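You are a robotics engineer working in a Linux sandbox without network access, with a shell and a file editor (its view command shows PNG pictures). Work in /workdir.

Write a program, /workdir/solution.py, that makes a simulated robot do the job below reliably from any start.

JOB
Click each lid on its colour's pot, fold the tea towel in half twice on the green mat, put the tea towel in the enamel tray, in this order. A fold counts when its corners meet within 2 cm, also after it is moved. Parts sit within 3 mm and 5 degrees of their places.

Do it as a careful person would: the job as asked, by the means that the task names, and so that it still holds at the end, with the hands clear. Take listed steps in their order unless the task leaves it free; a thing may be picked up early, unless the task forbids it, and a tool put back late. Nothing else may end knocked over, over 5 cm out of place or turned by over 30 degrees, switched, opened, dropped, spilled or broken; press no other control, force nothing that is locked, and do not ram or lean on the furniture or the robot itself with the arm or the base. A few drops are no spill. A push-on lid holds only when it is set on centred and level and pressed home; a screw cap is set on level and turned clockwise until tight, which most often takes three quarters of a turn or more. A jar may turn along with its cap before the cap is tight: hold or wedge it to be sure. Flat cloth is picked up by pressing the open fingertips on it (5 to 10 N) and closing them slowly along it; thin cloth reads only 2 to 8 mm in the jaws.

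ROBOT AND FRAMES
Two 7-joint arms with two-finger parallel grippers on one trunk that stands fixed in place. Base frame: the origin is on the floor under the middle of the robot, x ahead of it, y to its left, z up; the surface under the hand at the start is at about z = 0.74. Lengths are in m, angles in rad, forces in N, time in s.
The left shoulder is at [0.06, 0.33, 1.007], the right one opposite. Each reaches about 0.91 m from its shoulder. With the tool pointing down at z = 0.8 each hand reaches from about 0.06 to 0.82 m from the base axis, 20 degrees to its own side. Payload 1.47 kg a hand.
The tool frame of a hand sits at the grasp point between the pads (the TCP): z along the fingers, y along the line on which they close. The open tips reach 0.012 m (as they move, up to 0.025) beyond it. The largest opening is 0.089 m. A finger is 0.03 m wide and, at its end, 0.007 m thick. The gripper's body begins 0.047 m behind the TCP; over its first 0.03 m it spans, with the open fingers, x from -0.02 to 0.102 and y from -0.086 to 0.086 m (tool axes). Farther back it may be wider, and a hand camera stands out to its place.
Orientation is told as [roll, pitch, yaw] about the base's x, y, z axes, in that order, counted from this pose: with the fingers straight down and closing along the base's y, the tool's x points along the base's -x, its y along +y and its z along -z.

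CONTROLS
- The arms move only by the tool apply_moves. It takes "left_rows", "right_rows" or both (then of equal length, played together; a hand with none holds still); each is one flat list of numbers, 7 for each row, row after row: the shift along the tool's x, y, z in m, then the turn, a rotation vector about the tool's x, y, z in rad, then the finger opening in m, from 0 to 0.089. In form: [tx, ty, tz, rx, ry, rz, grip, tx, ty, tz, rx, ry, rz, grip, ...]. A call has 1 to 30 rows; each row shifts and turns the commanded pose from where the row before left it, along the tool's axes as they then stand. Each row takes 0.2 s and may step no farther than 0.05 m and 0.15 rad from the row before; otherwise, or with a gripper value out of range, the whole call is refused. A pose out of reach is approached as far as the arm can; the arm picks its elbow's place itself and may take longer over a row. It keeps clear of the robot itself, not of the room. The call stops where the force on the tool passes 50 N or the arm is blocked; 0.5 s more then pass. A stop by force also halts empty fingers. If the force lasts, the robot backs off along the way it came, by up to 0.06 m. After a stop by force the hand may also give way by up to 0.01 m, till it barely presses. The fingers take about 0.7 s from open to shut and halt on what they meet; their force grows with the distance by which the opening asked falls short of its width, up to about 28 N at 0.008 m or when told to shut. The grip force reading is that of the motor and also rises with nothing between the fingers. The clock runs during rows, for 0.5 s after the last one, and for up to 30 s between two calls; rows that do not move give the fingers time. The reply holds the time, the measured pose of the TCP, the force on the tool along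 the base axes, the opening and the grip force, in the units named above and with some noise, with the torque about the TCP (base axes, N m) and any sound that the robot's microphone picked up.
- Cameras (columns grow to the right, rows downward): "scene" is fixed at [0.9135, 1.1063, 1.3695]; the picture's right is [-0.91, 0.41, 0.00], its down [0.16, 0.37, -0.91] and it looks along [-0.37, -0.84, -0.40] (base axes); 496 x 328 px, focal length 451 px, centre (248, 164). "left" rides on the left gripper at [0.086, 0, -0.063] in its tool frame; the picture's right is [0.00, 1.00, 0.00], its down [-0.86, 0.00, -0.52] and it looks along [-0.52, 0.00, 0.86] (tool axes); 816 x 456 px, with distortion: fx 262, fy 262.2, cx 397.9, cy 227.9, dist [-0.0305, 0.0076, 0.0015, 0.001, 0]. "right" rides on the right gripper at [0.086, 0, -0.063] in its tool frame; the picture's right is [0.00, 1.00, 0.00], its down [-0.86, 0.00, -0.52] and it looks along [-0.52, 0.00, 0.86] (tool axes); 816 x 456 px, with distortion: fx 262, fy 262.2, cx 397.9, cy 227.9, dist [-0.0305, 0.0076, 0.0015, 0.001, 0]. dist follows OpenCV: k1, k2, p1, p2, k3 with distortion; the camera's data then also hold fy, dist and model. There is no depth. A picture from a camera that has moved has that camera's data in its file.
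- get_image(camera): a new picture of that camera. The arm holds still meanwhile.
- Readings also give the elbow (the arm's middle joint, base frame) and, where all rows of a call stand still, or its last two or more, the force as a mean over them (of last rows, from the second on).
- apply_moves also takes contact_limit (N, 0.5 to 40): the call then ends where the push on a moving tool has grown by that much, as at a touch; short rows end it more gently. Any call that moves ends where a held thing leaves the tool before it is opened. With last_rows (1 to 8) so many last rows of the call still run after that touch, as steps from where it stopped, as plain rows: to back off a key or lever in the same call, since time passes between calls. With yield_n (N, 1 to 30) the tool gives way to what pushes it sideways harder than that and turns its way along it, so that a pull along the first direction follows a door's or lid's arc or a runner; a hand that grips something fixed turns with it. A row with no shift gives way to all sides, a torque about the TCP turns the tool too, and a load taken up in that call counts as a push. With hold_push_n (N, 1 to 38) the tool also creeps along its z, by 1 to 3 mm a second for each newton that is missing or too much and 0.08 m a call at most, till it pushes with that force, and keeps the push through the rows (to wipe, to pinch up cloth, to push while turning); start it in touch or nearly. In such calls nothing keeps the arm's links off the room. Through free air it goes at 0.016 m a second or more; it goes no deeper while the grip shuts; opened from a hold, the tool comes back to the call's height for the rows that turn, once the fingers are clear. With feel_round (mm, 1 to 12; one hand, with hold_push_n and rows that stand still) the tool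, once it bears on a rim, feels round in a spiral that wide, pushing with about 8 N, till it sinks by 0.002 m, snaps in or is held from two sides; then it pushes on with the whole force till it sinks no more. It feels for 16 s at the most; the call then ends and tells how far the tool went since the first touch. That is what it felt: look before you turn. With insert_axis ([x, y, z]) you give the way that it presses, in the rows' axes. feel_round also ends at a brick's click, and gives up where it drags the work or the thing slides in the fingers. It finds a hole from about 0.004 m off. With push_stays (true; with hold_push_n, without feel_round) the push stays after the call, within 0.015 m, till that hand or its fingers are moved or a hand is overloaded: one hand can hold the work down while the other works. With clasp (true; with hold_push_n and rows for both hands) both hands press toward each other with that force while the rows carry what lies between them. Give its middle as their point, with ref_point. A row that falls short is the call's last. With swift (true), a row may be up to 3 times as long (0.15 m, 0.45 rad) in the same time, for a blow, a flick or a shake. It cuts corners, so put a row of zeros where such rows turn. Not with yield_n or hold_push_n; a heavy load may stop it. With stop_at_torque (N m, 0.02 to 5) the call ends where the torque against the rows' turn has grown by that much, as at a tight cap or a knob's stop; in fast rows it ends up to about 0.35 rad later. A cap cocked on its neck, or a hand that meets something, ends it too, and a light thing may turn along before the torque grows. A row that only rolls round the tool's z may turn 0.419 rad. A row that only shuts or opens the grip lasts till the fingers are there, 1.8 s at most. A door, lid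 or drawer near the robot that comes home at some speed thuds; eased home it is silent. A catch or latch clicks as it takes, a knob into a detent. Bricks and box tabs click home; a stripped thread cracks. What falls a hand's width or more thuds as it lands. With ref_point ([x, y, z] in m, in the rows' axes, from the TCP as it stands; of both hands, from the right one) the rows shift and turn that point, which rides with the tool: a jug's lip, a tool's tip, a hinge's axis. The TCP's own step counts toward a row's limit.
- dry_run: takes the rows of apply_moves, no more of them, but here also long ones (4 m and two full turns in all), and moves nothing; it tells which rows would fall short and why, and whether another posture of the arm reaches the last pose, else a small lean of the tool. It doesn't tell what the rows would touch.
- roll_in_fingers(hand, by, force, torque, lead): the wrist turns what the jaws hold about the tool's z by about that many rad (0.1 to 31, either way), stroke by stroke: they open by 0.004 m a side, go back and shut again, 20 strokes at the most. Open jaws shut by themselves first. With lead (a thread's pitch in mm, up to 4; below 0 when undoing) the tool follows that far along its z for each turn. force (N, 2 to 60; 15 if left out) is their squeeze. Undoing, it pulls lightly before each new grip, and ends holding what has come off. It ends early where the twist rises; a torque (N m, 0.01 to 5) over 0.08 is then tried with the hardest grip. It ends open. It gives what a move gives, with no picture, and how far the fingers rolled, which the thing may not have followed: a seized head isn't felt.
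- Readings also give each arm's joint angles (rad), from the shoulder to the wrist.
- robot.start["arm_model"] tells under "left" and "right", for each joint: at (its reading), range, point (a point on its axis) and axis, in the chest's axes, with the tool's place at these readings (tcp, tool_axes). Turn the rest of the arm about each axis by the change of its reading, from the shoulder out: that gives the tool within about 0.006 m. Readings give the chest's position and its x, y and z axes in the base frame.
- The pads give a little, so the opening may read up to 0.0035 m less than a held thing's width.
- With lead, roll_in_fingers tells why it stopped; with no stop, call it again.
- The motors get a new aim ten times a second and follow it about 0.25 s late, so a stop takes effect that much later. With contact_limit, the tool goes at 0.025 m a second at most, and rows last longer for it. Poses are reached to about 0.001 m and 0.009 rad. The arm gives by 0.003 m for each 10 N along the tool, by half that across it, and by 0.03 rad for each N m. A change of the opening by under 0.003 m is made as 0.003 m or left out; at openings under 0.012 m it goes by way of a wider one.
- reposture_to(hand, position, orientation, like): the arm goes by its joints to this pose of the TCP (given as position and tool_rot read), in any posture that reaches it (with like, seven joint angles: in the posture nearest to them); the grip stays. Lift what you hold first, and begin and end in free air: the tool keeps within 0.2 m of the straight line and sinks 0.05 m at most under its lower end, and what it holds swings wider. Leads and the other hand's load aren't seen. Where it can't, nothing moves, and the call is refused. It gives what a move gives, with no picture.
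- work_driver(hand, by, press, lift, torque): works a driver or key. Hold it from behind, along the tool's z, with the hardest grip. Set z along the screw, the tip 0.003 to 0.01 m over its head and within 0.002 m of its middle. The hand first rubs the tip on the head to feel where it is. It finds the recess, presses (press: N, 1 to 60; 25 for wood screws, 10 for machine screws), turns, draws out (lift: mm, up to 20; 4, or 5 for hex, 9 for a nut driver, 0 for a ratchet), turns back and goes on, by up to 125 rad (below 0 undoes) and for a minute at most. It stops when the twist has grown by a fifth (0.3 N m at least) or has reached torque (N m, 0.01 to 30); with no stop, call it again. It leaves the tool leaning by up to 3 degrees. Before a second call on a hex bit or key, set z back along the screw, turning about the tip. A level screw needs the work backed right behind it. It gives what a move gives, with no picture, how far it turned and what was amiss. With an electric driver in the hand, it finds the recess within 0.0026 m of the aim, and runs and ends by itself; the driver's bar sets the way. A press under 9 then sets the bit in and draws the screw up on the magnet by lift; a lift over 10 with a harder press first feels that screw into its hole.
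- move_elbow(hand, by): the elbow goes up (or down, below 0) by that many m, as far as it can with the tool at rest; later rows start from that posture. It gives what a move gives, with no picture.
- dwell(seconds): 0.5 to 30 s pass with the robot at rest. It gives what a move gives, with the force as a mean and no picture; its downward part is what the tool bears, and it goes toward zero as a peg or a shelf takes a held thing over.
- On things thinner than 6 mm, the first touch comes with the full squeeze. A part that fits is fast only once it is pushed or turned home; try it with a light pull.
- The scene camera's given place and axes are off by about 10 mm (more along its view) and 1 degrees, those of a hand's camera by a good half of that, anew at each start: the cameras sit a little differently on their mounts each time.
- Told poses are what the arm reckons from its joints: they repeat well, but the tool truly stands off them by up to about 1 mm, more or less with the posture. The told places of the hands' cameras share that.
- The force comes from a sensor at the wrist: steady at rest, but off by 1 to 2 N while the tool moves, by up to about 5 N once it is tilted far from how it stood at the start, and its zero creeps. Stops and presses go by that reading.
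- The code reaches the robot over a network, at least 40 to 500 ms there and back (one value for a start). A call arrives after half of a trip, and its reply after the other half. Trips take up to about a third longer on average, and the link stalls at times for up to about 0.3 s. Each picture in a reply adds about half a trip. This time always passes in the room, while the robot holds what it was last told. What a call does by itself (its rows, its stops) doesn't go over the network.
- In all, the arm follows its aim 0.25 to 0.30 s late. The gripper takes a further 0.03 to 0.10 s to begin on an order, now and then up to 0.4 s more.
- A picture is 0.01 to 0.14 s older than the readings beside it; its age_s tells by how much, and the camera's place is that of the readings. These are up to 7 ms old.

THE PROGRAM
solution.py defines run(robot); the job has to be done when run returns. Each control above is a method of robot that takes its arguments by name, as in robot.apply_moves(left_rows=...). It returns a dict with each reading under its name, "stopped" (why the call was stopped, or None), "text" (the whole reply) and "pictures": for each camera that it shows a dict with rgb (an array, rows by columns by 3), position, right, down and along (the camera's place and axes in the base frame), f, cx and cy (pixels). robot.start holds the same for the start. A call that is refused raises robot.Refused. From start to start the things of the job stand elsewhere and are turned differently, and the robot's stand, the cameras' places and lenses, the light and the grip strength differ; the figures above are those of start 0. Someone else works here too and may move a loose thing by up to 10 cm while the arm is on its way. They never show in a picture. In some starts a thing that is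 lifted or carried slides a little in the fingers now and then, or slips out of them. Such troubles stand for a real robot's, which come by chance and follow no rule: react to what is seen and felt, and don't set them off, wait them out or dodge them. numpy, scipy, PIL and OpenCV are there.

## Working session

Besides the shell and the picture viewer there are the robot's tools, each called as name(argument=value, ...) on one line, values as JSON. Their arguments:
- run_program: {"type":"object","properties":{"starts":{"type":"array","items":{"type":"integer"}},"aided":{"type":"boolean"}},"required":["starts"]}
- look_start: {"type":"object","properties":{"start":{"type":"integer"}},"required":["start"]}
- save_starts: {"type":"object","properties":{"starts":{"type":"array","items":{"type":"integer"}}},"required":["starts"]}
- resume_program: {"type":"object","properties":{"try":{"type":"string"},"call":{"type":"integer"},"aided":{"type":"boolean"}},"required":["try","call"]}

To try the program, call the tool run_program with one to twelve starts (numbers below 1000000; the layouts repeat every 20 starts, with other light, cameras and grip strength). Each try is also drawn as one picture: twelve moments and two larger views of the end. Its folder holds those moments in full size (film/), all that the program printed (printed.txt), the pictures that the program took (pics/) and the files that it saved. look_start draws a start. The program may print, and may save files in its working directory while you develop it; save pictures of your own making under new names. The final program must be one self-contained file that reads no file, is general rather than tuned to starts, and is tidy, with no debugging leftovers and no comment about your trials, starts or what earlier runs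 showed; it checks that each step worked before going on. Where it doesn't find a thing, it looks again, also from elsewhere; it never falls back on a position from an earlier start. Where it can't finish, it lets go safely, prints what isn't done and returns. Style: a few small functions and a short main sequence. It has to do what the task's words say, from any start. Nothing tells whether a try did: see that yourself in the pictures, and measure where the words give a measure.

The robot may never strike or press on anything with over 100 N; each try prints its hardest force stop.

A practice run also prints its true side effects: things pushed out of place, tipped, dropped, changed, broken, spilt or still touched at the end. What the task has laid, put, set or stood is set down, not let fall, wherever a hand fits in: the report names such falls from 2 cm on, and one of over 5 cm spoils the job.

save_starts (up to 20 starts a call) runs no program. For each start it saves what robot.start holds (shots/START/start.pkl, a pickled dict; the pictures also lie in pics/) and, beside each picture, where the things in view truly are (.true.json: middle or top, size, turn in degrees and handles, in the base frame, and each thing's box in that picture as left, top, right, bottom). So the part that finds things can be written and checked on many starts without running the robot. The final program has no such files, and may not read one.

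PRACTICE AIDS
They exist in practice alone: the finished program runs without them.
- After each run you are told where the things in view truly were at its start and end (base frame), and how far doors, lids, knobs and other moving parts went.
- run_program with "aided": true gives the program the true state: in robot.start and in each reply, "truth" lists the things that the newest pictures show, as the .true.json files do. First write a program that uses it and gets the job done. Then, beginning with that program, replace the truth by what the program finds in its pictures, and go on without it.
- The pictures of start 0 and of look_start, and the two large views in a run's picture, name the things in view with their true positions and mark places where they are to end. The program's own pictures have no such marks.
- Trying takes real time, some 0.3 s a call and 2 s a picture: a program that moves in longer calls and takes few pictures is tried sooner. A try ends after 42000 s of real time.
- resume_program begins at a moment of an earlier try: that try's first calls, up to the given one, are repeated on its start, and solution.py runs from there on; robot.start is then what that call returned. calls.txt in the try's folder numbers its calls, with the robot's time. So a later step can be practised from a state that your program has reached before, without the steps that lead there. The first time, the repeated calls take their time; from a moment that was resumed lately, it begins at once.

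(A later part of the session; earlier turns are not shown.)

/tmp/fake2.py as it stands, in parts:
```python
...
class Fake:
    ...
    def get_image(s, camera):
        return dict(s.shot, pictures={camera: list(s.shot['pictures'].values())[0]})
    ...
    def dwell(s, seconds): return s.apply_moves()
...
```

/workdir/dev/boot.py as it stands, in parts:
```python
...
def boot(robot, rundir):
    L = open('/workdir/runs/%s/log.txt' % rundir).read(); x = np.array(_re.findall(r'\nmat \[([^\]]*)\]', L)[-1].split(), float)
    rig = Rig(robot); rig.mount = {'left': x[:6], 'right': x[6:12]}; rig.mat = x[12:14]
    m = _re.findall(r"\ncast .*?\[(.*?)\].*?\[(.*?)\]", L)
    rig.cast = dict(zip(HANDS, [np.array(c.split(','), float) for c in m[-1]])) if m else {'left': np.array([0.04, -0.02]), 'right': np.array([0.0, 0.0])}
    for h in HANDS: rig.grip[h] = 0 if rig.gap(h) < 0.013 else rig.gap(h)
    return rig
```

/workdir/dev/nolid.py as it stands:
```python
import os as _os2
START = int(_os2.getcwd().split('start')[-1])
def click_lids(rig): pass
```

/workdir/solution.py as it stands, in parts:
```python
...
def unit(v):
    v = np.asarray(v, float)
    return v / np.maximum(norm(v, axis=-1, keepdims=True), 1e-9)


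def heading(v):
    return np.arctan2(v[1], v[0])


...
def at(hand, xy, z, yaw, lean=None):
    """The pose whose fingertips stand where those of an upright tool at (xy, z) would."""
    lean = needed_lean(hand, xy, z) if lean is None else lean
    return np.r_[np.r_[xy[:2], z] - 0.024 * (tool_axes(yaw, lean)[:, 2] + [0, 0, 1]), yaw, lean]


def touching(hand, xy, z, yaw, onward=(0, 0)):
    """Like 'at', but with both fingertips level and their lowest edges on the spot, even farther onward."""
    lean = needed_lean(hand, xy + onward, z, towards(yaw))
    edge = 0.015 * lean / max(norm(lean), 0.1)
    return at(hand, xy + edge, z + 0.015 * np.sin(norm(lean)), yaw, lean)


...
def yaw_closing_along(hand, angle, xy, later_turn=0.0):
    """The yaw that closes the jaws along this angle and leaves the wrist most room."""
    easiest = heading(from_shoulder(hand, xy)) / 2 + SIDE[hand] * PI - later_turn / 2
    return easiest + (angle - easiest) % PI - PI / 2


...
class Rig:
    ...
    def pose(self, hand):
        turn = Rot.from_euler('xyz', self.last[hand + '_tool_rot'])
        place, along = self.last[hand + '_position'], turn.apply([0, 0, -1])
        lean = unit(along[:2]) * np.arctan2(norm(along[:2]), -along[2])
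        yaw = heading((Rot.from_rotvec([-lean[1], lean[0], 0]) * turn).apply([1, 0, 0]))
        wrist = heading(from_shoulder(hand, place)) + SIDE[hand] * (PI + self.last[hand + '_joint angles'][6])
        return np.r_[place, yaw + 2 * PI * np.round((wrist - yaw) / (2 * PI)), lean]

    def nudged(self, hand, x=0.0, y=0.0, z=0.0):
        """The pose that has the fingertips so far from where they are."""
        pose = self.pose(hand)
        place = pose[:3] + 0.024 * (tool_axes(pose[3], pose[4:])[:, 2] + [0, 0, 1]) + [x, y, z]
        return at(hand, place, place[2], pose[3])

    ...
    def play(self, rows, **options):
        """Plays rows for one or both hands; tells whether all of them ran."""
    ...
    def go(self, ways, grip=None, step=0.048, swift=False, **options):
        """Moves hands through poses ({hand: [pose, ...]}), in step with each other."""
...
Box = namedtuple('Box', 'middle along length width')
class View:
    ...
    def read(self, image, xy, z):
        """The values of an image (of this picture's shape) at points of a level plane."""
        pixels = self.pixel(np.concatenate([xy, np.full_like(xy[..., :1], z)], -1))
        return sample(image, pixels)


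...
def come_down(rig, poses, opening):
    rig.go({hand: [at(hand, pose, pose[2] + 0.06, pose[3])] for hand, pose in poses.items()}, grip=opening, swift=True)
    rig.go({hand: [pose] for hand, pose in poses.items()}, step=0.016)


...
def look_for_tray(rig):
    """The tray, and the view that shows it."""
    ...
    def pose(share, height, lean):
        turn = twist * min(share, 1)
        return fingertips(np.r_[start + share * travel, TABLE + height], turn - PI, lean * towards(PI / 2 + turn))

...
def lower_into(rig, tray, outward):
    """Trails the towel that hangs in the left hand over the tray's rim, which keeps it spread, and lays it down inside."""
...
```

```bash
cd /workdir; cat src/5_*.py src/6_*.py
```

```text
# ---------------------------------------------------------------- first look, and the lids

LID_YAW = 1.5 * PI      # the camera then looks along the table, away from the light
UNDER_TCP = 0.0172      # how far below the TCP the middle of a held lid is
SEATED = 0.789          # the middle of a lid that sits on its pot


def survey(rig):
    """Finds the mat and calibrates both hand cameras on it."""
    views = [(hand, View(rig.robot.start['pictures'][hand], np.zeros(6), 0)) for hand in HANDS]

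    def look(left, right):
        rig.go({'left': [left], 'right': [right]}, swift=True)
        views.extend((hand, rig.view(hand)) for hand in HANDS)

    look(at('left', (0.4, 0.33), 1.1, PI, np.array([0.2, 0])), at('right', (0.45, -0.22), 1.15, -PI, np.array([0.35, 0])))
    calibrate(rig, views)
    look(at('left', rig.mat + [-0.18, 0.39], 0.95, PI / 2), camera_over(rig.mat + [-0.1, -0.05], 0.47, -PI / 2))
    look(camera_over(rig.mat + [-0.03, 0.28], 0.45, PI), camera_over(rig.mat + [-0.05, -0.12], 0.45, -PI))
    look(at('left', rig.mat + [-0.18, 0.57], 0.95, 1.5 * PI), camera_over(rig.mat + [-0.1, -0.1], 0.4, -1.5 * PI))
    calibrate(rig, views)


def look_down(rig, xy, height, yaw=LID_YAW, tip=0.45):
    """The left camera's view from that high above a point."""
    clear = rig.nudged('left', z=max(0, 0.85 - rig.pose('left')[2]))
    rig.go({'left': [clear, camera_over(xy, height, yaw, tip)]}, swift=True)
    rig.unwind('left')
    return rig.view('left')


def look_for_set(rig, wanted):
    """The pots and the loose lids; looks from elsewhere too while a wanted lid isn't found."""
    for shift in ((-0.15, 0.49), (-0.1, 0.42), (-0.05, 0.58), (0.05, 0.4)):
        middle = rig.mat + shift
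        pots, lids = find_set([look_down(rig, middle + [0, y], 0.36) for y in (0.1, -0.05)], middle)
        if pots and all(colour in lids for colour in wanted):
            break
    if not pots:
        raise Unfinished('the pots are not in sight')
    return pots, lids


def look_closely(rig, colour, shape, xy):
    """The exact place of a lid or pot, seen from straight above; None if it is no longer there."""
    view = look_down(rig, xy, shape.z + 0.17 - TABLE, tip=0.25)
    pose, share = fit_round(view, colour, shape, np.r_[xy, shape.z, 0, 0], np.array([0.02, 0.02, 0.005, 0, 0]))
    return pose[:2] if share > 0.6 else None


def roomy_yaw(xy, lids, pots):
    """The yaw at which the open fingers round this lid keep clear of the other lids and the rack."""
    finger = grid((-0.015, 0.028), (0.016, 0.037), 0.005).reshape(-1, 2)

    def rating(yaw):
        points = xy + np.r_[finger, -finger] @ [towards(yaw), across(towards(yaw))]
        room = [norm(points - place, axis=1).min() - radius
                for places, radius in ((lids, LID.radius), (pots, 0.036)) for place in places]
        return min(*room, 0.007) - 0.001 * abs(yaw - LID_YAW)

    return max(LID_YAW + np.arange(-12, 4) * 0.2, key=rating)


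def touch_down(rig, xy, z, force):
    """Lowers the left hand toward z until it meets something; gives the height that it reached."""
    rig.go({'left': [at('left', xy, z, rig.pose('left')[3])]}, step=0.003, contact_limit=force)
    return rig.pose('left')[2]


def holds_lid(rig):
    return rig.grip['left'] < 2 * LID.radius and abs(rig.gap('left') - 0.043) < 0.005


def pick_lid(rig, colour, xy, yaw):
    """Picks up a lid; gives how far from the TCP the camera has it (toward the yaw, across), or None unless it is held level."""
    rig.go({'left': [at('left', xy, z, yaw) for z in (0.83, 0.797)]}, grip=0.056)
    if touch_down(rig, xy, TABLE + 0.018, 3) > 0.778:
        return None
    rig.go({'left': [at('left', xy, rig.pose('left')[2] + 0.0025, yaw)]})
    rig.fingers(['left'], [0.048, 0.03])
    ahead = (xy - rig.pose('left')[:2]) @ towards(yaw)
    rig.go({'left': [at('left', xy, 0.81, turn) for turn in (yaw, LID_YAW)]}, step=0.02)
    guess = np.r_[rig.pose('left')[:3] - [0, 0, UNDER_TCP], 0, 0]
    pose, share = fit_round(rig.view('left'), colour, LID, guess, np.array([0.004, 0.004, 0.003, 0.3, 0.3]))
    level = share > 0.25 and norm(pose[3:]) < 0.1 and norm((pose - guess)[:3]) < 0.007
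    if holds_lid(rig) and level and rig.gap('left') < 0.0434:
        return np.array([ahead, (pose - guess)[:2] @ across(towards(LID_YAW))])
    return None


def carry_lid(rig, xy, yaw, pots):
    """Carries the lid there, no higher than the pots on its way require."""
    start = rig.pose('left')
    path = np.linspace(start, at('left', xy, 0.8, yaw), int(norm(start[:2] - xy) / 0.025) + 2)
    path[:, 2] = [0.828 if min(norm(pose[:2] - pot) for pot in pots) < 0.075 else 0.81 for pose in path]
    return rig.go({'left': list(path)}) and holds_lid(rig)


def release_lid(rig):
    rig.fingers(['left'], [0.056])
    rig.go({'left': [rig.nudged('left', z=0.03)]}, step=0.02)


def set_lid_down(rig, xy, pots):
    """Sets the lid down flat, to be picked up anew."""
    if carry_lid(rig, xy, LID_YAW, pots):
        touch_down(rig, xy, TABLE + 0.02, 6)
    release_lid(rig)


def seat_lid(rig, xy):
    """Lowers the lid on to its pot, feeling round if it meets the rim; tells whether it sits."""
    rig.go({'left': [at('left', xy, 0.819, rig.pose('left')[3])]})
    if touch_down(rig, xy, SEATED + UNDER_TCP - 0.005, 4) > SEATED + UNDER_TCP + 0.003:
        rig.play({'left': [[0] * 6 + [rig.grip['left']]] * 3}, hold_push_n=10, feel_round=4)
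    return abs(rig.pose('left')[2] - SEATED - UNDER_TCP) < 0.0035


def press_lid(rig, xy, snaps):
    """Presses on the lid with the fingertips until it clicks; tells whether it did."""
    above = {'left': [at('left', xy, SEATED + 0.038, rig.pose('left')[3])]}
    rig.fingers(['left'], [0.02])
    rig.go(above)
    for force in (22, 38, 38):
        if rig.snaps == snaps:
            rig.play({'left': [[0] * 6 + [0.02]] * 8}, hold_push_n=force)
            rig.go(above)
    return rig.snaps > snaps


def fit_lid(rig, colour, pots, lids, flat_places):
    """One go at clicking a lid on its pot; one that isn't held level is set down flat instead."""
    pot = look_closely(rig, colour, POT, pots[colour])
    lid = None if pot is None else look_closely(rig, colour, LID, lids[colour])
    if lid is None:
        return False
    pots.update({other: place + pot - pots[colour] for other, place in pots.items()})
    others = [place for other, place in lids.items() if other != colour]
    offset = pick_lid(rig, colour, lid, roomy_yaw(lid, others, pots.values()))
    if offset is not None:
        flat_places.append(lid)
        yaw = LID_YAW + heading(long_axis(np.array(list(pots.values())))) - PI / 2
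        aim, snaps = pot - frame(towards(yaw)) @ offset, rig.snaps
        if carry_lid(rig, aim, yaw, pots.values()) and (seat_lid(rig, aim) or rig.snaps > snaps):
            release_lid(rig)
            return press_lid(rig, aim, snaps)
    if holds_lid(rig):
        free = [place for place in flat_places if all(norm(place - other) > 0.055 for other in others)]
        set_lid_down(rig, min(free, key=lambda place: norm(place - rig.pose('left')[:2])), pots.values())
    else:
        release_lid(rig)
    return False


def click_lids(rig):
    """Clicks each lid on its pot, the ones near the middle of the rack first."""
    due, flat_places = set(COLOURS), [rig.mat + [-0.17, 0.26], rig.mat + [-0.05, 0.26]]
    pots, lids = look_for_set(rig, due)
    for _ in range(25):
        middle = np.mean(list(pots.values()), 0)
        colour = min(due & set(lids), key=lambda name: norm(lids[name] - middle), default=None)
        if colour and fit_lid(rig, colour, pots, lids, flat_places):
            due.remove(colour)
            del lids[colour]
        else:
            pots, lids = look_for_set(rig, due)
        if not due & set(lids):
            break
    if due:
        raise Unfinished('no click from these lids: ' + ', '.join(sorted(due)))


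# ---------------------------------------------------------------- handling the towel

# How high each corner may stand before folding: the near right one ends on top, the far left one is covered.
LIFT = {('right', -1): 0.005, ('left', -1): 0.007, ('right', 1): 0.007, ('left', 1): 0.012}


def work_spot(rig):
    """Where the middle of the towel's near edge is laid: on the mat and in reach of both hands."""
    return max(rig.mat[0] - MAT_HALF[0] + 0.02, 0.37), rig.mat[1] + 0.02


def workable(rig, xy):
    """Whether the fingers can work at this point: on the mat and clear of the paint set's board."""
    return (abs(xy - rig.mat + [0, 0.02]) < MAT_HALF + [0.015, -0.025]).all()


def look_at_mat(rig, spot=None):
    """Lifts both hands clear and looks at the whole mat, or closely at a spot; gives the towel's outline and the view."""
    xy, height = ([max(rig.mat[0] - 0.05, 0.46), rig.mat[1]], 0.5) if spot is None else (spot - [0.02, 0], 0.3)
    aims = {'left': at('left', rig.mat + [-0.1, 0.5], 1.02, PI), 'right': camera_over(xy, height, -PI)}
    if not rig.go({hand: [rig.nudged(hand, z=max(0, 0.9 - rig.pose(hand)[2])), aims[hand]] for hand in HANDS},
                  grip=OPEN, swift=True):
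        rig.go({hand: [aims[hand]] for hand in HANDS})
    for hand in HANDS:
        rig.unwind(hand)
    view = rig.view('right')
    return towel_outline(view, rig.mat, MAT_HALF + 0.1, TABLE + 0.003, rig.mat), view


def squeeze(rig, hands, opening, force):
    """Presses the open fingertips on the cloth and closes them slowly."""
    gaps = [opening, *np.arange(opening, 0.0135, -0.005), *[0] * 7]
    rig.grip.update(dict.fromkeys(hands, 0))
    rows = [[0.0002 * (-1) ** k, 0, 0, 0, 0, 0, gap] for k, gap in enumerate(gaps)]
    rig.play(dict.fromkeys(hands, rows), hold_push_n=force)


def stroke(rig, outward, openings):
    """Presses the fingertips on the cloth and takes the jaws through these openings: one finger
    stays, the one on the side {hand: outward} strokes the cloth. Then lifts the hands."""
    gaps = [max(rig.grip[min(outward)], 0.009)] * 3
    for opening in openings:
        gaps += [*np.linspace(gaps[-1], opening, int(abs(opening - gaps[-1]) / 0.0055) + 2)[1:], opening]
    rows, gaps = {}, np.array(gaps)
    for hand, way in outward.items():
        pose = rig.pose(hand)
        path = np.c_[np.outer(gaps / 2, way), -0.0115 * (gaps / 0.085) ** 3] @ tool_axes(pose[3], pose[4:])
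        path[1::2, 0] += 0.0002
        rows[hand] = np.c_[np.diff(path, axis=0), np.zeros((len(gaps) - 1, 3)), np.where(gaps < 0.01, 0, gaps)[1:]]
    rig.grip.update(dict.fromkeys(outward, openings[-1]))
    rig.play(rows, hold_push_n=6)
    rig.go({hand: [rig.pose(hand) + [0, 0, 0.04, 0, 0, 0]] for hand in outward})


def come_down(rig, poses, opening):
    rig.go({hand: [at(hand, pose, pose[2] + 0.06, pose[3])] for hand, pose in poses.items()}, grip=opening, swift=True)
    rig.go({hand: [pose] for hand, pose in poses.items()}, step=0.016)


def pinch(rig, spots, opening=0.045, force=7):
    """Pinches up the cloth at {hand: (xy, yaw)}; tells whether every hand got some."""
    come_down(rig, {hand: touching(hand, xy, TABLE + 0.03, yaw) for hand, (xy, yaw) in spots.items()}, opening)
    squeeze(rig, spots, opening, force)
    return rig.holds(*spots)


def stroke_outward(rig, spots, openings, tilt=0.0):
    """Strokes the cloth from {hand: (xy, inward)}; the jaws come down at the first of the openings."""
    poses = {}
    for hand, (xy, inward) in spots.items():
        poses[hand] = touching(hand, xy, TABLE + 0.029, yaw_closing_along(hand, heading(inward), xy), -0.035 * inward)
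        poses[hand][4:] -= tilt * inward
    come_down(rig, poses, openings[0])
    stroke(rig, {hand: -inward for hand, (_, inward) in spots.items()}, openings[1:])


def look_at_corners(rig, corners):
    """The place and the lift of each of the corners {hand: (tip, inward)} that the hands stand over."""
    beside = {hand: rig.view(hand) for hand in corners}
    rig.go({hand: [rig.nudged(hand, *(0.09 * inward))] for hand, (_, inward) in corners.items()}, grip=0.02)
    return {hand: corner_lift([beside[hand], rig.view(hand)], *corner, rig.mat) for hand, corner in corners.items()}


def smooth(rig, corners, edge, leeway):
    """Pulls the creases out of an edge's corners {hand: (tip, inward)}, and bends down those that
    stand up again; tells whether they lie flat."""
    pull = (0.028, (0.045, 0.085), 0), (0.04, (0.014, 0.085), 0.035)
    for strokes in (pull, *([(inset, (0.014, 0.044, 0.023, 0.085), 0)] for inset in (0.043, 0.041, 0.044))):
        if not all(workable(rig, tip) for tip, _ in corners.values()):
            break
        for inset, openings, tilt in strokes:
            stroke_outward(rig, {hand: (tip + inset * inward, inward) for hand, (tip, inward) in corners.items()}, openings, tilt)
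        seen = look_at_corners(rig, corners)
        if not all(seen.values()):
            break
        corners = {hand: (place, corners[hand][1]) for hand, (place, lift) in seen.items() if lift > LIFT[hand, edge] + leeway}
        if not corners:
            return True
    return False


def pinch_tips(rig, found, turn):
    """Pinches {hand: tip}, a little deeper after a miss or a thin catch; the wrists keep room for a later turn."""
    for inset in (0.024, 0.033):
        due = {hand: tip for hand, tip in found.items() if not rig.holds(hand) or rig.gap(hand) < 0.00165}
        if due:
            pinch(rig, {hand: (pinch_point(tip, inset), yaw_closing_along(hand, heading(tip.inward), tip.place, turn))
                        for hand, tip in due.items()})
    return rig.holds(*found)


def let_go(rig, hands, onward=(0, 0)):
    rig.fingers(hands, [0.015, 0.028])
    rig.go({hand: [rig.nudged(hand, *onward, 0.03)] for hand in hands}, step=0.015)


def put_down(rig):
    """Lowers whatever cloth is still held on to the mat and opens the hands."""
    for hand in HANDS:
        pose = rig.pose(hand)
        if rig.holds(hand) and pose[2] > TABLE + 0.06:
            spot = [work_spot(rig)[0] + 0.1, rig.mat[1] + 0.12 * SIDE[hand]]
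            rig.go({hand: [at(hand, spot, pose[2], pose[3]), at(hand, spot, TABLE + 0.045, pose[3])]})
    shut = [hand for hand in HANDS if rig.grip[hand] == 0]
    if shut:
        let_go(rig, shut)


def drag_out(rig, tip):
    """Lifts the towel by one tip, so that it falls open, and trails it along the mat; tells whether it got the tip."""
    turn = (PI / 2 - heading(tip.inward) + PI / 2) % PI - PI / 2
    caught = pinch_tips(rig, {'right': tip}, turn)
    if caught:
        x, y, yaw = work_spot(rig)[0] + 0.1, rig.mat[1], rig.pose('right')[3]
        lift = [rig.nudged('right', z=0.02), at('right', (tip.place + rig.mat) / 2, 1.05, yaw),
                at('right', (x + 0.04, y + 0.23), 1.31, yaw + turn)]
        path = ((x + 0.04, y + 0.23), 1.27), ((x, y - 0.24), 0.8), ((x, y - 0.27), 0.775)
        if rig.go({'right': lift}):
            rig.go({'right': [at('right', spot, z, yaw + turn) for spot, z in path]})
    put_down(rig)
    return caught


def lay_out(rig, depth, slack, way):
    """Lifts what both hands hold, draws it taut and lays it on the mat, moving along x that way (1 or -1)."""
    left, right = rig.pose('left'), rig.pose('right')
    span, turn = norm(left[:2] - right[:2]) - 0.012, PI / 2 - heading(left - right)
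    yaw = {'left': left[3] + turn, 'right': right[3] + turn}

    def poses(*path):
        return {hand: [at(hand, (x, middle + SIDE[hand] * span / 2), z, yaw[hand]) for x, z in path]
                for hand in HANDS}

    (near, middle), closer = work_spot(rig), 0.006 * unit(left - right)[:2]
    ways = poses((near + 0.05, TABLE + depth + 0.09))
    for hand in HANDS:
        ways[hand][:0] = [rig.nudged(hand, *(-SIDE[hand] * closer), height) for height in (0.015, 0.08)]
    if not rig.go(ways) or not rig.holds(*HANDS):
        rig.go({hand: ways[hand][1::-1] for hand in HANDS})
        return False
    rig.go({'right': [rig.nudged('right', y=-0.09)]}, step=0.005, contact_limit=2)
    span = rig.pose('left')[1] - rig.pose('right')[1] - slack
    if depth > SHORT / 2:     # held by a diagonal, the towel hangs less deep
        depth -= np.interp(span, (0.425, 0.465), (0, 0.08))
    farthest = 0.06 + np.sqrt(0.85 ** 2 - (middle - 0.13) ** 2)
    start, end = (near - 0.11, near + depth) if way > 0 else (min(near + depth + 0.135, farthest), near + 0.025)
    top = TABLE + depth + 0.035
    path = (start, top + 0.04), (start + 0.01 * way, top), (end - 0.04 * way, TABLE + 0.055), (end, TABLE + 0.034)
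    if not rig.holds(*HANDS) or not rig.go(poses(*path)) or not rig.holds(*HANDS):
        return False
    if way > 0 or depth < SHORT / 2:
        let_go(rig, HANDS, (0.025 * way, 0))
    else:
        closing = {hand: across(towards(yaw[hand])) for hand in HANDS}
        stroke(rig, {hand: line * np.sign(line @ [-1, SIDE[hand]]) for hand, line in closing.items()}, [0.055])
    rig.free_edge = -way
    return True


def free_edge(rig, sheet):
    return sheet.near if rig.free_edge < 0 else sheet.far


def lies_flat(rig, outline):
    sheet = as_sheet(outline)
    return (abs(sheet.length - LONG) < 0.015 and sheet.along[1] > 0.9 and sheet.widths.min() > SHORT - 0.035
            and fit_line(free_edge(rig, sheet))[2] < 0.005)


def smoothed(rig, outline, leeway):
    """Smooths the corners of the spread towel; gives its outline once they all lie flat and square, else None."""
    for edge, every in ((-1, True), (1, True), (-1, False), (1, False)):
        due = {hand: sheet_corners(outline)[hand, edge][:2] for hand in HANDS if every or (hand, edge) in askew(outline)}
        if due:
            outline = look_at_mat(rig)[0] if smooth(rig, due, edge, leeway) else []
            if not len(outline) or not lies_flat(rig, outline):
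                return None
    return None if askew(outline) else outline


def fetch(rig):
    """Brings a towel that lies in or beside the tray back to the mat."""
    view = look_down(rig, rig.mat + [0, 0.45], 0.36, PI)
    outline = towel_outline(view, view.place[:2], np.array([0.3, 0.3]), TRAY_FLOOR, rig.mat)
    if not len(outline):
        raise Unfinished('the towel is not in sight')
    xy = outline.mean(0)
    rig.go({'left': [at('left', xy, 0.85, PI)]}, grip=0.06)
    touch_down(rig, xy, TABLE + 0.015, 3)
    squeeze(rig, ['left'], 0.06, 7)
    rig.go({'left': [at('left', xy, 1.15, PI)], 'right': [parked('right')]})
    put_down(rig)


def loosest_first(outline, found):
    """The tips in the order in which they are fit for lifting the towel with the right hand."""
    return sorted(found, key=lambda tip: 20 * max(norm(from_shoulder('right', pinch_point(tip))) - 0.71, 0)
                  - tip.clean - 2 * norm(tip.place - outline.mean(0)))


def spread(rig, tangled):
    """Spreads the towel on the mat and gives its outline; a tangled one is first shaken out."""
    laid, turn_over, in_vain, misses, leeway = False, False, 3 * tangled, 0, 0.0
    for _ in range(80):
        outline, view = look_at_mat(rig)
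        found = [tip for tip in tips(outline, view) if workable(rig, pinch_point(tip))]
        if not found:
            fetch(rig)
            continue
        if lies_flat(rig, outline) and not turn_over:
            outline = smoothed(rig, outline, leeway)
            if outline is not None:
                return outline
            turn_over, leeway = True, min(leeway + 0.002, 0.008)
            continue
        in_vain = 0 if area(outline) > 0.095 else in_vain + 1
        pair = None if in_vain > 3 or laid and area(outline) < 0.05 else best_pair(outline, found, laid)
        if pair:
            neat = not in_vain and lies_beyond(outline, pair) and not turn_over and rig.free_edge < 0
            laid = (pinch_tips(rig, pair, PI / 2 - heading(pair['left'].place - pair['right'].place))
                    and lay_out(rig, SHORT - 0.03, 0.01, -1 if neat else 1))
            put_down(rig)
        else:
            misses = 0 if drag_out(rig, loosest_first(outline, found)[misses % len(found)]) else misses + 1
            laid, in_vain = False, 0
        turn_over = False
    raise Unfinished('the towel could not be spread out')
```

```bash
cd /workdir; cat src/7_*.py src/8_*.py; cat dev/boot.py; cat dev/wrap.py; cat dev/full.sh dev/nl.sh
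```

```text
# ---------------------------------------------------------------- folding the towel and laying it in the tray

OVERHANG = 0.024    # how far the towel is slid over the table's edge, to be taken by its faces
SLANT = 0.75        # the lean with which one finger gets under it there
HOLD = 0.05         # how far from the corners the left hand holds the ends of the folded towel


def look_for_edge(rig):
    for x in (-0.12, 0):
        rig.go({'right': [camera_over(rig.mat + [x, -MAT_HALF[1] - 0.03], 0.25, -PI)]}, swift=True)
        rig.edge = find_edge(rig.view('right'), rig.mat)
        if rig.edge is not None:
            return
    raise Unfinished("the table's edge is not in sight")


def look_for_tray(rig):
    """The tray, and the view that shows it."""
    for shift in ((0, 0.49), (0.06, 0.56), (-0.05, 0.42)):
        view = look_down(rig, rig.mat + shift, 0.34, PI)
        tray = find_tray(view)
        if tray:
            return tray, view
    raise Unfinished('the tray is not in sight')


def fold_first(rig, outline):
    """Lifts the spread towel by the ends of its long middle line and lays it down doubled; gives its box."""
    sheet = as_sheet(outline)
    middle = free_edge(rig, sheet) + rig.free_edge * across(sheet.along) * SHORT / 2
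    turn = PI / 2 - heading(sheet.along)
    spots = {}
    for hand, end in zip(HANDS, (middle[-3:], middle[:3])):
        outward = SIDE[hand] * sheet.along
        xy = exit_point(outline, end.mean(0), outward) - 0.022 * outward
        spots[hand] = xy, yaw_closing_along(hand, heading(across(outward)), xy, turn)
    if not pinch(rig, spots) or not lay_out(rig, SHORT / 2 - 0.01, 0.005, -1):
        raise Unfinished('the towel left the fingers in the first fold')
    strip = folded(look_at_mat(rig, np.add(work_spot(rig), [0.02 + SHORT / 4, 0]))[0], LONG, 0.012)
    if not strip:
        raise Unfinished('the edges of the first fold do not meet')
    return strip


def slide(rig, start, end, turn):
    """Presses the right fingertips on the cloth, and moves and turns it with them."""
    first, last = [touching('right', xy, TABLE + 0.022, yaw - 1.5 * PI) for xy, yaw in ((start, -turn), (end, 0))]
    come_down(rig, {'right': first}, 0.085)
    path = np.linspace(first, last, int(max(norm(end - start) / 0.012, abs(turn) / 0.1, 3)) + 2)
    rig.play({'right': [[0.0002 * (-1) ** k, 0, 0, 0, 0, 0, 0.085] for k in range(6)]}, hold_push_n=5)
    rig.play({'right': [row(a, b, 0.085) for a, b in zip(path, path[1:])]}, hold_push_n=5)


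def slide_to_edge(rig, box, x, along, lever):
    """Slides the folded towel, pressing it that far along from its middle, until it overhangs the
    table's edge at x, turned this way; gives its box there."""
    def depth(of):
        return abs(along @ LEFTWARD) * of.length + abs(across(along) @ LEFTWARD) * of.width

    aim = np.array([x, rig.edge - OVERHANG + depth(box) / 2])
    for _ in range(4):
        turn = heading(along @ frame(box.along))
        if abs(box.middle[1] - aim[1]) < 0.005 and abs(turn) < 0.045:
            return box
        slide(rig, box.middle + lever * box.along, aim + lever * along, turn)
        outline, _ = look_at_mat(rig, aim)
        seen = fit_box(outline) if len(outline) else None
        if not seen or abs(seen.length - box.length) + abs(seen.width - box.width) > 0.035:
            break
        drooping = depth(box) - depth(seen)
        box = box._replace(middle=seen.middle - drooping / 2 * LEFTWARD, along=seen.along * np.sign(seen.along @ along))
    raise Unfinished("the towel could not be slid to the table's edge")


def shut_along(rig, hand, pose_for, opening):
    """Shuts the jaws slowly while the hand follows pose_for(gap); tells whether they got the cloth."""
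    gaps = [*np.linspace(opening, 0.013, 8)[1:], 0, 0, 0, 0, 0]
    poses = [rig.pose(hand), *(pose_for(max(gap, 0.005)) for gap in gaps)]
    rig.grip[hand] = 0
    rig.play({hand: [row(a, b, gap) for a, b, gap in zip(poses, poses[1:], gaps)]})
    return rig.holds(hand)


def take_overhang(rig, x, yaw):
    """Brings one finger up under the cloth that overhangs the table's edge and shuts the jaws on it."""
    def lower_tip(y, z, gap=0.075):
        point = np.array([x, rig.edge + y, TABLE + z]) + gap / 2 * np.array([0, np.cos(SLANT), np.sin(SLANT)])
        return fingertips(point, yaw, SLANT * LEFTWARD, gap)

    for low in (-0.028, -0.036):
        rig.go({'right': [lower_tip(-0.05, 0.07)]}, grip=0.075, swift=True)
        rig.go({'right': [lower_tip(-0.04, low), lower_tip(-0.006, low)]}, step=0.03)
        rig.go({'right': [lower_tip(-0.005, 0.003)]}, step=0.012)
        if shut_along(rig, 'right', lambda gap: lower_tip(-0.004, 0.005, gap), 0.075):
            return
        rig.go({'right': [lower_tip(-0.05, 0.04, 0.015)]}, grip=0.015)
    raise Unfinished("the towel could not be taken at the table's edge")


def turn_over_end(rig, strip, start):
    """Carries the end that is held at this point over like a page, and lays it on the other end."""
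    travel = strip.along * (2 * (strip.middle - start) @ strip.along - 0.005)
    twist = 2 * heading(strip.along) - PI

    def pose(share, height, lean):
        turn = twist * min(share, 1)
        return fingertips(np.r_[start + share * travel, TABLE + height], turn - PI, lean * towards(PI / 2 + turn))

    arc = (0.04, 0.051, 0.7), (0.25, 0.13, 0.3), (0.5, 0.15, -0.1), (0.75, 0.11, -0.5), (0.93, 0.06, -0.7)
    if not (rig.go({'right': [pose(*stop) for stop in arc]}, step=0.028)
            and rig.go({'right': [pose(1, 0.015, -0.7)]}, step=0.015) and rig.holds('right')):
        raise Unfinished('the towel left the fingers in the second fold')
    rig.fingers(['right'], [0.014])
    rig.go({'right': [pose(1.08, 0.02, -0.7), pose(1.15, 0.06, -0.7)]}, step=0.012)


def fold_second(rig, strip):
    """Folds the doubled towel end on end; gives its box, with 'along' toward the ends."""
    strip = slide_to_edge(rig, strip, max(rig.mat[0] - 0.14, 0.42), LEFTWARD, -0.13)
    start = np.array([strip.middle[0] - strip.along[0] * strip.length / 2 + 0.005, rig.edge - 0.004])
    take_overhang(rig, start[0], -PI)
    turn_over_end(rig, strip, start)
    outline, view = look_at_mat(rig, end_of(strip) - LONG / 4 * strip.along)
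    packet = folded(outline, LONG / 2, 0.018)
    if not packet or top_layer_off(view, packet, end_of(strip), TABLE + 0.01) > 0.015:
        raise Unfinished('the ends of the second fold do not meet')
    return packet


def hand_over(rig, x, outward):
    """Lifts the folded towel by the corners held at the table's edge, and passes it to the left hand,
    in which it will hang straight when that leans outward by so much."""
    corners = np.array([max(0.45, rig.mat[0] - 0.15), min(-0.02, rig.mat[1] + 0.2), TABLE + 0.31])
    tilt = 0.85
    ends, side = np.array([0, np.sin(tilt), -np.cos(tilt)]), np.array([0, -np.cos(tilt), -np.sin(tilt)])

    def right(depth):
        return fingertips(corners + 0.025 * side + depth * ends, -1.5 * PI, tilt * LEFTWARD)

    def left(depth, gap=0.06):
        return fingertips(corners + HOLD * ends + depth * side, 1.5 * PI, (tilt + outward - PI / 2) * LEFTWARD, gap)

    lift = [fingertips(np.array([x + dx, rig.edge + y, TABLE + z]), -turn * PI, SLANT * LEFTWARD)
            for dx, y, z, turn in ((0, 0.01, 0.05, 2), (-0.04, 0.07, 0.2, 1.8), (-0.06, 0.14, 0.28, 1.5))]
    if rig.go({'right': [*lift, right(0.024)]}, step=0.042) and rig.holds('right'):
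        rig.go({'left': [left(-0.1)]}, grip=0.06, swift=True)
        for depth in (0.024, 0.04):
            rig.go({'left': [left(-0.025), left(depth)]}, grip=0.06, step=0.025)
            if shut_along(rig, 'left', lambda gap: left(depth, gap), 0.06):
                rig.fingers(['right'], [0.02])
                rig.go({'right': [right(-0.036)]}, step=0.02)
                rig.go({'right': [parked('right')]}, swift=True)
                return
    raise Unfinished('the towel could not be passed to the left hand')


def lower_into(rig, tray, outward):
    """Trails the towel that hangs in the left hand over the tray's rim, which keeps it spread, and lays it down inside."""
    def pose(along, height, lean=0.6):
        xy = tray.middle + frame(tray.along) @ [along, SHORT / 4 - HOLD]
        yaw = heading(tray.along) + (PI + lean * outward) / 2
        return fingertips(np.r_[xy, TRAY_FLOOR + height], yaw, -frame(tray.along) @ [lean, outward])

    down = (-0.27, 0.17), (0.035, 0.05), (0.055, 0.03)
    if not (rig.go({'left': [pose(-0.28, 0.24)]}) and rig.holds('left')
            and rig.go({'left': [pose(*stop) for stop in down]}, step=0.024)):
        raise Unfinished('the towel left the fingers on its way to the tray')
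    rig.go({'left': [pose(0.08, 0.017)]}, step=0.005, contact_limit=6)
    rig.fingers(['left'], [0.016])
    rig.go({'left': [pose(0.108, 0.026, 0.55), pose(0.12, 0.06, 0.3)]}, step=0.012)


def lay_in_tray(rig, packet):
    """Takes the folded towel by its corners, lays it in the tray and makes sure that it lies there folded."""
    packet = slide_to_edge(rig, packet, max(rig.mat[0] - 0.18, 0.35), np.array([1.0, 0]), 0)
    tray, _ = look_for_tray(rig)
    x = (end_of(packet) - across(packet.along) * packet.width / 2)[0] - 0.025
    outward = norm(needed_lean('left', tray.middle, TRAY_FLOOR + 0.2))
    take_overhang(rig, x, -2 * PI)
    if rig.gap('right') > 0.0066:
        raise Unfinished('the corners of the folded towel are bunched up')
    hand_over(rig, x, outward)
    lower_into(rig, tray, outward)
    tray, view = look_for_tray(rig)
    outline = hull(towel_outline(view, tray.middle, np.array([0.2, 0.24]), TRAY_FLOOR + 0.006, rig.mat))
    packet = folded(outline, LONG / 2, 0.025)
    if not packet or top_layer_off(view, packet, end_of(packet), TRAY_FLOOR + 0.008) > 0.013:
        raise Unfinished('the towel does not lie folded in the tray')
    if (abs((outline - tray.middle) @ frame(tray.along)) > np.divide(TRAY_SIZE, 2)).any():
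        raise Unfinished("the towel hangs over the tray's rim")


def fold_and_stow(rig):
    """Folds the towel twice and lays it in the tray; after a mishap it starts again from spreading it."""
    look_for_edge(rig)
    for attempt in range(5):
        outline = spread(rig, tangled=attempt > 0)
        try:
            lay_in_tray(rig, fold_second(rig, fold_first(rig, outline)))
            return
        except Unfinished as mishap:
            last_mishap = mishap
        put_down(rig)
    raise last_mishap


# ---------------------------------------------------------------- the job

def run(robot):
    rig = Rig(robot)
    to_do = ['click the lids on their pots', 'fold the tea towel twice and put it in the tray']
    try:
        survey(rig)
        for step in (click_lids, fold_and_stow):
            step(rig)
            del to_do[0]
    except (Unfinished, robot.Refused) as trouble:
        put_down(rig)
        rig.go({hand: [rig.nudged(hand, z=max(0, 0.9 - rig.pose(hand)[2]))] for hand in HANDS})
        print(f'Not done: {"; ".join(to_do)} ({trouble}).')
import re as _re, os as _os
def boot(robot, rundir):
    L = open('/workdir/runs/%s/log.txt' % rundir).read(); x = np.array(_re.findall(r'\nmat \[([^\]]*)\]', L)[-1].split(), float)
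    rig = Rig(robot); rig.mount = {'left': x[:6], 'right': x[6:12]}; rig.mat = x[12:14]
    m = _re.findall(r"\ncast .*?\[(.*?)\].*?\[(.*?)\]", L)
    rig.cast = dict(zip(HANDS, [np.array(c.split(','), float) for c in m[-1]])) if m else {'left': np.array([0.04, -0.02]), 'right': np.array([0.0, 0.0])}
    for h in HANDS: rig.grip[h] = 0 if rig.gap(h) < 0.013 else rig.gap(h)
    return rig


# ======== development wrapper
import pickle as _pickle, time as _time
_LOG = open('log.txt', 'w'); LIDLOG = [False]
def log(*a): print(*a, file=_LOG, flush=True)
def _short(v):
    if isinstance(v, np.ndarray): return str(v.round(4).tolist()) if v.size < 13 else '<%s>' % (v.shape,)
    if isinstance(v, (float, np.floating)): return '%.4f' % v
    if isinstance(v, dict): return '{' + ', '.join('%s: %s' % (k, _short(x)) for k, x in v.items()) + '}'
    if isinstance(v, (list, tuple)): return '(' + ', '.join(map(_short, v[:8])) + ')'
    if isinstance(v, (Rig, View)): return type(v).__name__
    return str(v)
def _towel(r):
    T = [x for x in r.get('truth') or [] if x['name'] == 'tea towel']
    if not T: return ''
    C = np.array(T[0]['own_corners'])
    return 'D%s Z%s C%s' % ([int(1e3 * norm(C[i] - C[j])) for i, j in ((0, 3), (1, 2), (0, 1), (2, 3), (0, 2), (1, 3))], [int(round(1e3 * (z - 0.74))) for z in C[:, 2]], str(np.round(1e3 * C).astype(int).tolist()).replace(' ', ''))
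class _Proxy:
    def __init__(s, robot): s._r = robot; s.start = robot.start; s.Refused = robot.Refused; s.n = 0; s.k = 0; s.rig = None
    def __getattr__(s, name):
        f = getattr(s._r, name)
        if name == 'dry_run': return f
        def call(**kw):
            t = _time.time(); r = f(**kw); s.k += 1
            if name == 'get_image':
                s.n += 1; _pickle.dump(r, open('shot%03d_%s.pkl' % (s.n, kw['camera']), 'wb'))
                T = [x for x in r.get('truth') or [] if x['name'] == 'tea towel']; extra = ''
                if T:
                    C = np.array(T[0]['own_corners'])
                    extra = '%s open %.2f d %s' % (C.tolist(), T[0]['lies_open'], [int(1e3 * norm(C[i] - C[j])) for i, j in ((0, 3), (1, 2), (0, 1), (2, 3), (0, 2), (1, 3))])
                if LIDLOG[0]: extra = ' '.join('%s t%d' % (x['centre'], x['tilt']) for x in sorted(r.get('truth') or [], key=lambda x: x.get('centre', [0, 0])[1]) if x['name'] in ('pot lid', 'finger paint set'))
                log('  #%d shot%03d_%s' % (s.k, s.n, kw['camera']), extra)
            else:
                hs = [h for h in HANDS if h + '_rows' in kw or kw.get('hand') == h]
                log('  #%d t=%.1f real %.0f' % (s.k, r['time_s'], _time.time() - t), *['%s %s %s F%s gap %.4f %s' % (h[0], r[h + '_position'], np.round(r[h + '_tool_rot'], 2).tolist(), r[h + '_wrist_force'], r[h + '_finger_gap'], r[h + '_gripper_force']) for h in hs],
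                    'Q%s' % str([np.round(r[h + '_joint angles'], 1).tolist()[:3] for h in HANDS]).replace(' ', ''), {k: v for k, v in kw.items() if 'rows' not in k and k != 'swift'} or '', r['stopped'] or '', *[l for l in r['text'].split('\n') if 'heard' in l or 'short' in l or 'felt' in l or 'feel' in l], '' if LIDLOG[0] else _towel(r))
            return r
        return call
def _trace(name):
    f = globals()[name]
    def g(*a, **kw):
        log('>', name, ', '.join(_short(x) for x in a if not isinstance(x, (Rig, View))))
        if name == 'click_lids': LIDLOG[0] = True
        try: r = f(*a, **kw)
        except Unfinished as e: log('! MISHAP', name, e); raise
        finally:
            if name == 'click_lids': LIDLOG[0] = False
        log('<', name, _short(r))
        if name == 'true_up': log('mount', a[0].mount['left'].round(4))
        if name == 'calibrate': log('cast', a[0].cast); log('mat', np.r_[a[0].mount['left'], a[0].mount['right'], a[0].mat].round(4))
        return r
    globals()[name] = g
for _n in TRACE: _trace(_n)
_run = run
def run(robot):
    try: _run(_Proxy(robot))
    except Unfinished as e: log('UNFINISHED', e)
    except Exception:
        import traceback; log(traceback.format_exc()); raise
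#!/bin/bash
cd /workdir; cat src/8_main.py $1 > /tmp/x.py
dev/mk.sh /tmp/x.py "calibrate click_lids look_for_set fit_lid pick_lid seat_lid press_lid look_for_edge spread fetch lay_out drag_out smooth corner_lift smoothed pinch_tips best_pair fold_first fold_second slide_to_edge folded top_layer_off take_overhang turn_over_end hand_over find_tray lower_into lay_in_tray $2"
#!/bin/bash
# no-lid build: nl.sh ROUNDS ATTEMPTS [extra...]
cd /workdir; r=$1; a=$2; shift; shift; cat dev/nolid.py "$@" > /tmp/extra.py; dev/full.sh /tmp/extra.py
sed -i "s/for _ in range(80):/for _ in range($r):/; s/for attempt in range(5):/for attempt in range($a):/" solution.py
```

resume_program(try="091_start260", call=351, aided=true)

```text
start 260: the program ran to its end; ended at 755 s after 41 calls; force stops 0; side effects: none; picture: runs/092_start260/film.png
truly, at the start (base frame, m): pot lid middle [0.307, 0.208, 0.757], turned -90.0 degrees; pot lid middle [0.296, 0.409, 0.757], turned -54.0 degrees; pot lid middle [0.307, 0.147, 0.757], turned -90.0 degrees; pot lid middle [0.307, 0.27, 0.757], turned -90.0 degrees; pot lid middle [0.307, 0.332, 0.757], turned -90.0 degrees; tea towel middle [0.379, -0.346, 0.761], its own corners [[0.411, -0.306, 0.741], [0.424, -0.482, 0.745], [0.39, -0.354, 0.796], [0.311, -0.227, 0.741]], 25% lying open; green mat top [0.5, -0.22, 0.74], turned 90.0 degrees; enamel tray top [0.55, 0.27, 0.753], turned -90.0 degrees; finger paint set middle [0.385, 0.27, 0.769], turned -90.0 degrees; finger paint board middle [0.475, 0.27, 0.744], turned -90.0 degrees; enamel tray middle [0.55, 0.27, 0.761], turned -90.0 degrees
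truly, at the end (base frame, m): pot lid middle [0.385, 0.383, 0.788], turned -90.0 degrees; pot lid middle [0.385, 0.327, 0.788], turned -55.0 degrees; pot lid middle [0.385, 0.271, 0.788], turned -90.0 degrees; pot lid middle [0.386, 0.215, 0.788], turned -90.0 degrees; pot lid middle [0.386, 0.159, 0.788], turned -91.0 degrees; tea towel middle [0.521, 0.309, 0.757], its own corners [[0.442, 0.41, 0.765], [0.445, 0.413, 0.756], [0.445, 0.413, 0.754], [0.449, 0.409, 0.774]], 25% lying open; green mat top [0.5, -0.22, 0.74], turned 90.0 degrees; enamel tray top [0.551, 0.27, 0.753], turned -90.0 degrees; enamel tray middle [0.551, 0.27, 0.761], turned -90.0 degrees; finger paint board middle [0.475, 0.27, 0.744], turned -90.0 degrees; finger paint set middle [0.385, 0.271, 0.769], turned -90.0 degrees; drying rack middle [0.58, 0.615, 0.754], turned -90.0 degrees
laid         max 23 2d 12 [[474, 369, 13], [476, 372, 2], [478, 371, 1], [486, 366, 22]]
pull         max 21 2d 10 [[472, 372, 13], [474, 375, 2], [475, 374, 1], [482, 370, 20]]
pressed      max 8 2d 8 [[482, 369, 2], [484, 372, 1], [486, 371, 0], [490, 369, 2]]
press        max 14 2d 7 [[478, 371, 13], [479, 375, 2], [480, 374, 1], [485, 372, 14]]
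bend         max 19 2d 9 [[452, 397, 12], [455, 400, 3], [455, 400, 1], [461, 396, 19]]
bend         max 21 2d 7 [[442, 410, 12], [445, 413, 3], [445, 413, 1], [449, 409, 21]]
```

```bash
cd /workdir; ls runs/092_start260 runs/092_start260/pics; cat runs/092_start260/calls.txt | tail -45 | cut -c1-200
```

```text
runs/092_start260:
calls.txt
film
film.png
log.txt
pics
printed.txt
shot001_left.pkl
shot002_left.pkl
shot003_left.pkl
shot004_left.pkl
shot005_left.pkl
shot006_left.pkl
shot007_left.pkl
shot008_left.pkl
shot009_left.pkl
shot010_left.pkl
shot011_left.pkl
solution.py

runs/092_start260/pics:
408_left.json
408_left.png
409_left.json
409_left.png
411_left.json
411_left.png
413_left.json
413_left.png
415_left.json
415_left.png
417_left.json
417_left.png
423_left.json
423_left.png
428_left.json
428_left.png
431_left.json
431_left.png
437_left.json
437_left.png
443_left.json
443_left.png
348 685.1 s apply_moves
349 686.2 s apply_moves
350 687.9 s apply_moves
351 689.6 s apply_moves
352 692.8 s apply_moves
353 697.3 s apply_moves
354 699.2 s apply_moves
355 700.3 s apply_moves
356 702.4 s apply_moves
357 703.9 s apply_moves
358 704.1 s get_image
359 704.5 s get_image
360 707.1 s apply_moves
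361 707.2 s get_image
362 708.2 s apply_moves
363 708.4 s get_image
364 709.8 s apply_moves
365 710.0 s get_image
366 711.0 s apply_moves
367 711.2 s get_image
368 713.0 s apply_moves
369 714.5 s apply_moves
370 718.0 s apply_moves
371 719.0 s apply_moves
372 720.9 s apply_moves
373 721.1 s get_image
374 722.6 s apply_moves
375 724.1 s apply_moves
376 730.8 s apply_moves
377 731.0 s get_image
378 732.1 s apply_moves
379 733.2 s apply_moves
380 733.3 s get_image
381 734.9 s apply_moves
382 736.4 s apply_moves
383 741.9 s apply_moves
384 742.8 s apply_moves
385 743.9 s apply_moves
386 744.0 s get_image
387 745.0 s apply_moves
388 746.5 s apply_moves
389 752.0 s apply_moves
390 753.7 s apply_moves
391 754.8 s apply_moves
392 755.0 s get_image
```

View /workdir/runs/092_start260/film.png

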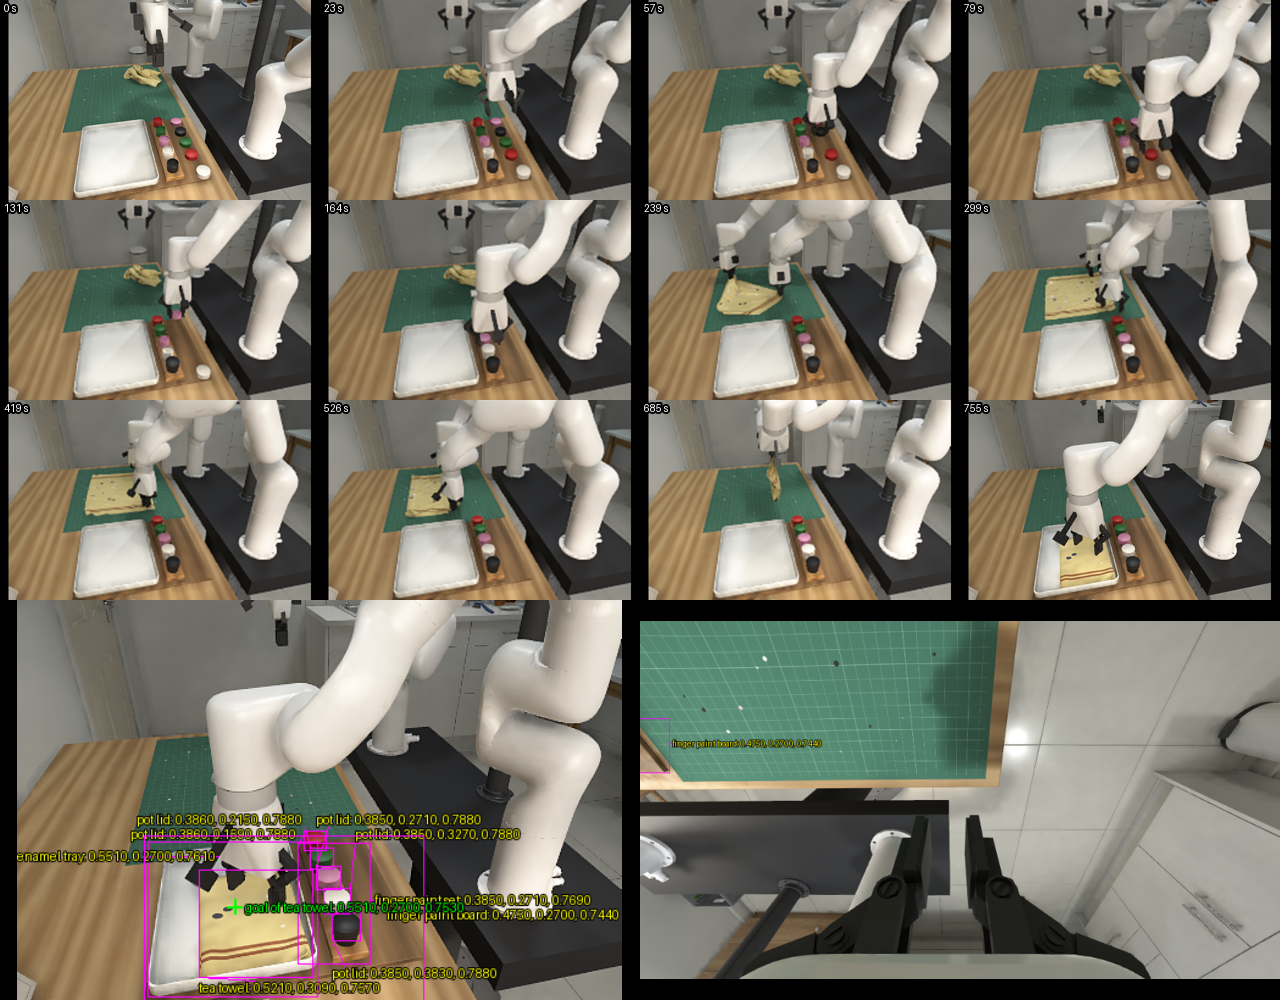

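```bash
cd /workdir; cat dev/mk.sh; cat > dev/x2.py <<'EOF'
def corners_of(rig):
    r = rig.robot.get_image(camera='left'); return np.array([x for x in r['truth'] if x['name'] == 'tea towel'][0]['own_corners'])
def report(rig, tag):
    C = corners_of(rig); print('%-12s max %.0f 2d %.0f' % (tag, 1e3 * max(norm(a - b) for a in C for b in C), 1e3 * max(norm((a - b)[:2]) for a in C for b in C)), np.round(1e3 * (C - [0, 0, 0.753])).astype(int).tolist()); return C
def run(robot):
    rig = boot(robot, '091_start' + _os.getcwd().split('start')[-1]); rig.grip['left'] = 0
    tray = Box(rig.mat + [0.05, 0.49], np.array([0., 1]), 0.296, 0.232)
    lower_into(rig, tray, 0.0); look_for_tray(rig); C = report(rig, 'laid')
    tip = C[:, :2].min(0) * [1, 0] + C[:, :2].max(0) * [0, 1]; inward = unit([1., -1.])
    yaw = yaw_closing_along('left', heading(inward), tip)
    def up(): rig.go({'left': [rig.nudged('left', z=0.04), at('left', tip + 0.05 * inward, 0.85, yaw)]})
    for inset, force, n in ((0.018, 10, 10), (0.018, 25, 12), (0.018, 25, 30), (0.03, 25, 12), (0.012, 25, 12), (0.018, 36, 20)):
        come_down(rig, {'left': touching('left', tip + inset * inward, 0.757 + 0.035, yaw)}, 0.02)
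        rig.play({'left': [[0] * 6 + [0.02]] * n}, hold_push_n=force); f = rig.last['left_wrist_force']; z = rig.pose('left')[2]
        up(); report(rig, 'press %s %s %s F%s z%.4f' % (inset, force, n, f, z))
        if n == 30: robot.dwell(seconds=10); report(rig, 'later')
EOF
cat dev/boot.py dev/x2.py > /tmp/x.py; dev/mk.sh /tmp/x.py "lower_into"; tail -5 solution.py; python3 -c "import ast;ast.parse(open('solution.py').read())"
```

```text
#!/bin/bash
# usage: mk.sh main.py "traced names"
cd /workdir; { cat src/[0-7]_*.py; cat $1; echo "TRACE = '$2'.split()"; cat dev/wrap.py; } > solution.py; python3 -m pyflakes solution.py 2>/dev/null; python3 -c "import ast;ast.parse(open('/workdir/solution.py').read())"
def run(robot):
    try: _run(_Proxy(robot))
    except Unfinished as e: log('UNFINISHED', e)
    except Exception:
        import traceback; log(traceback.format_exc()); raise
```

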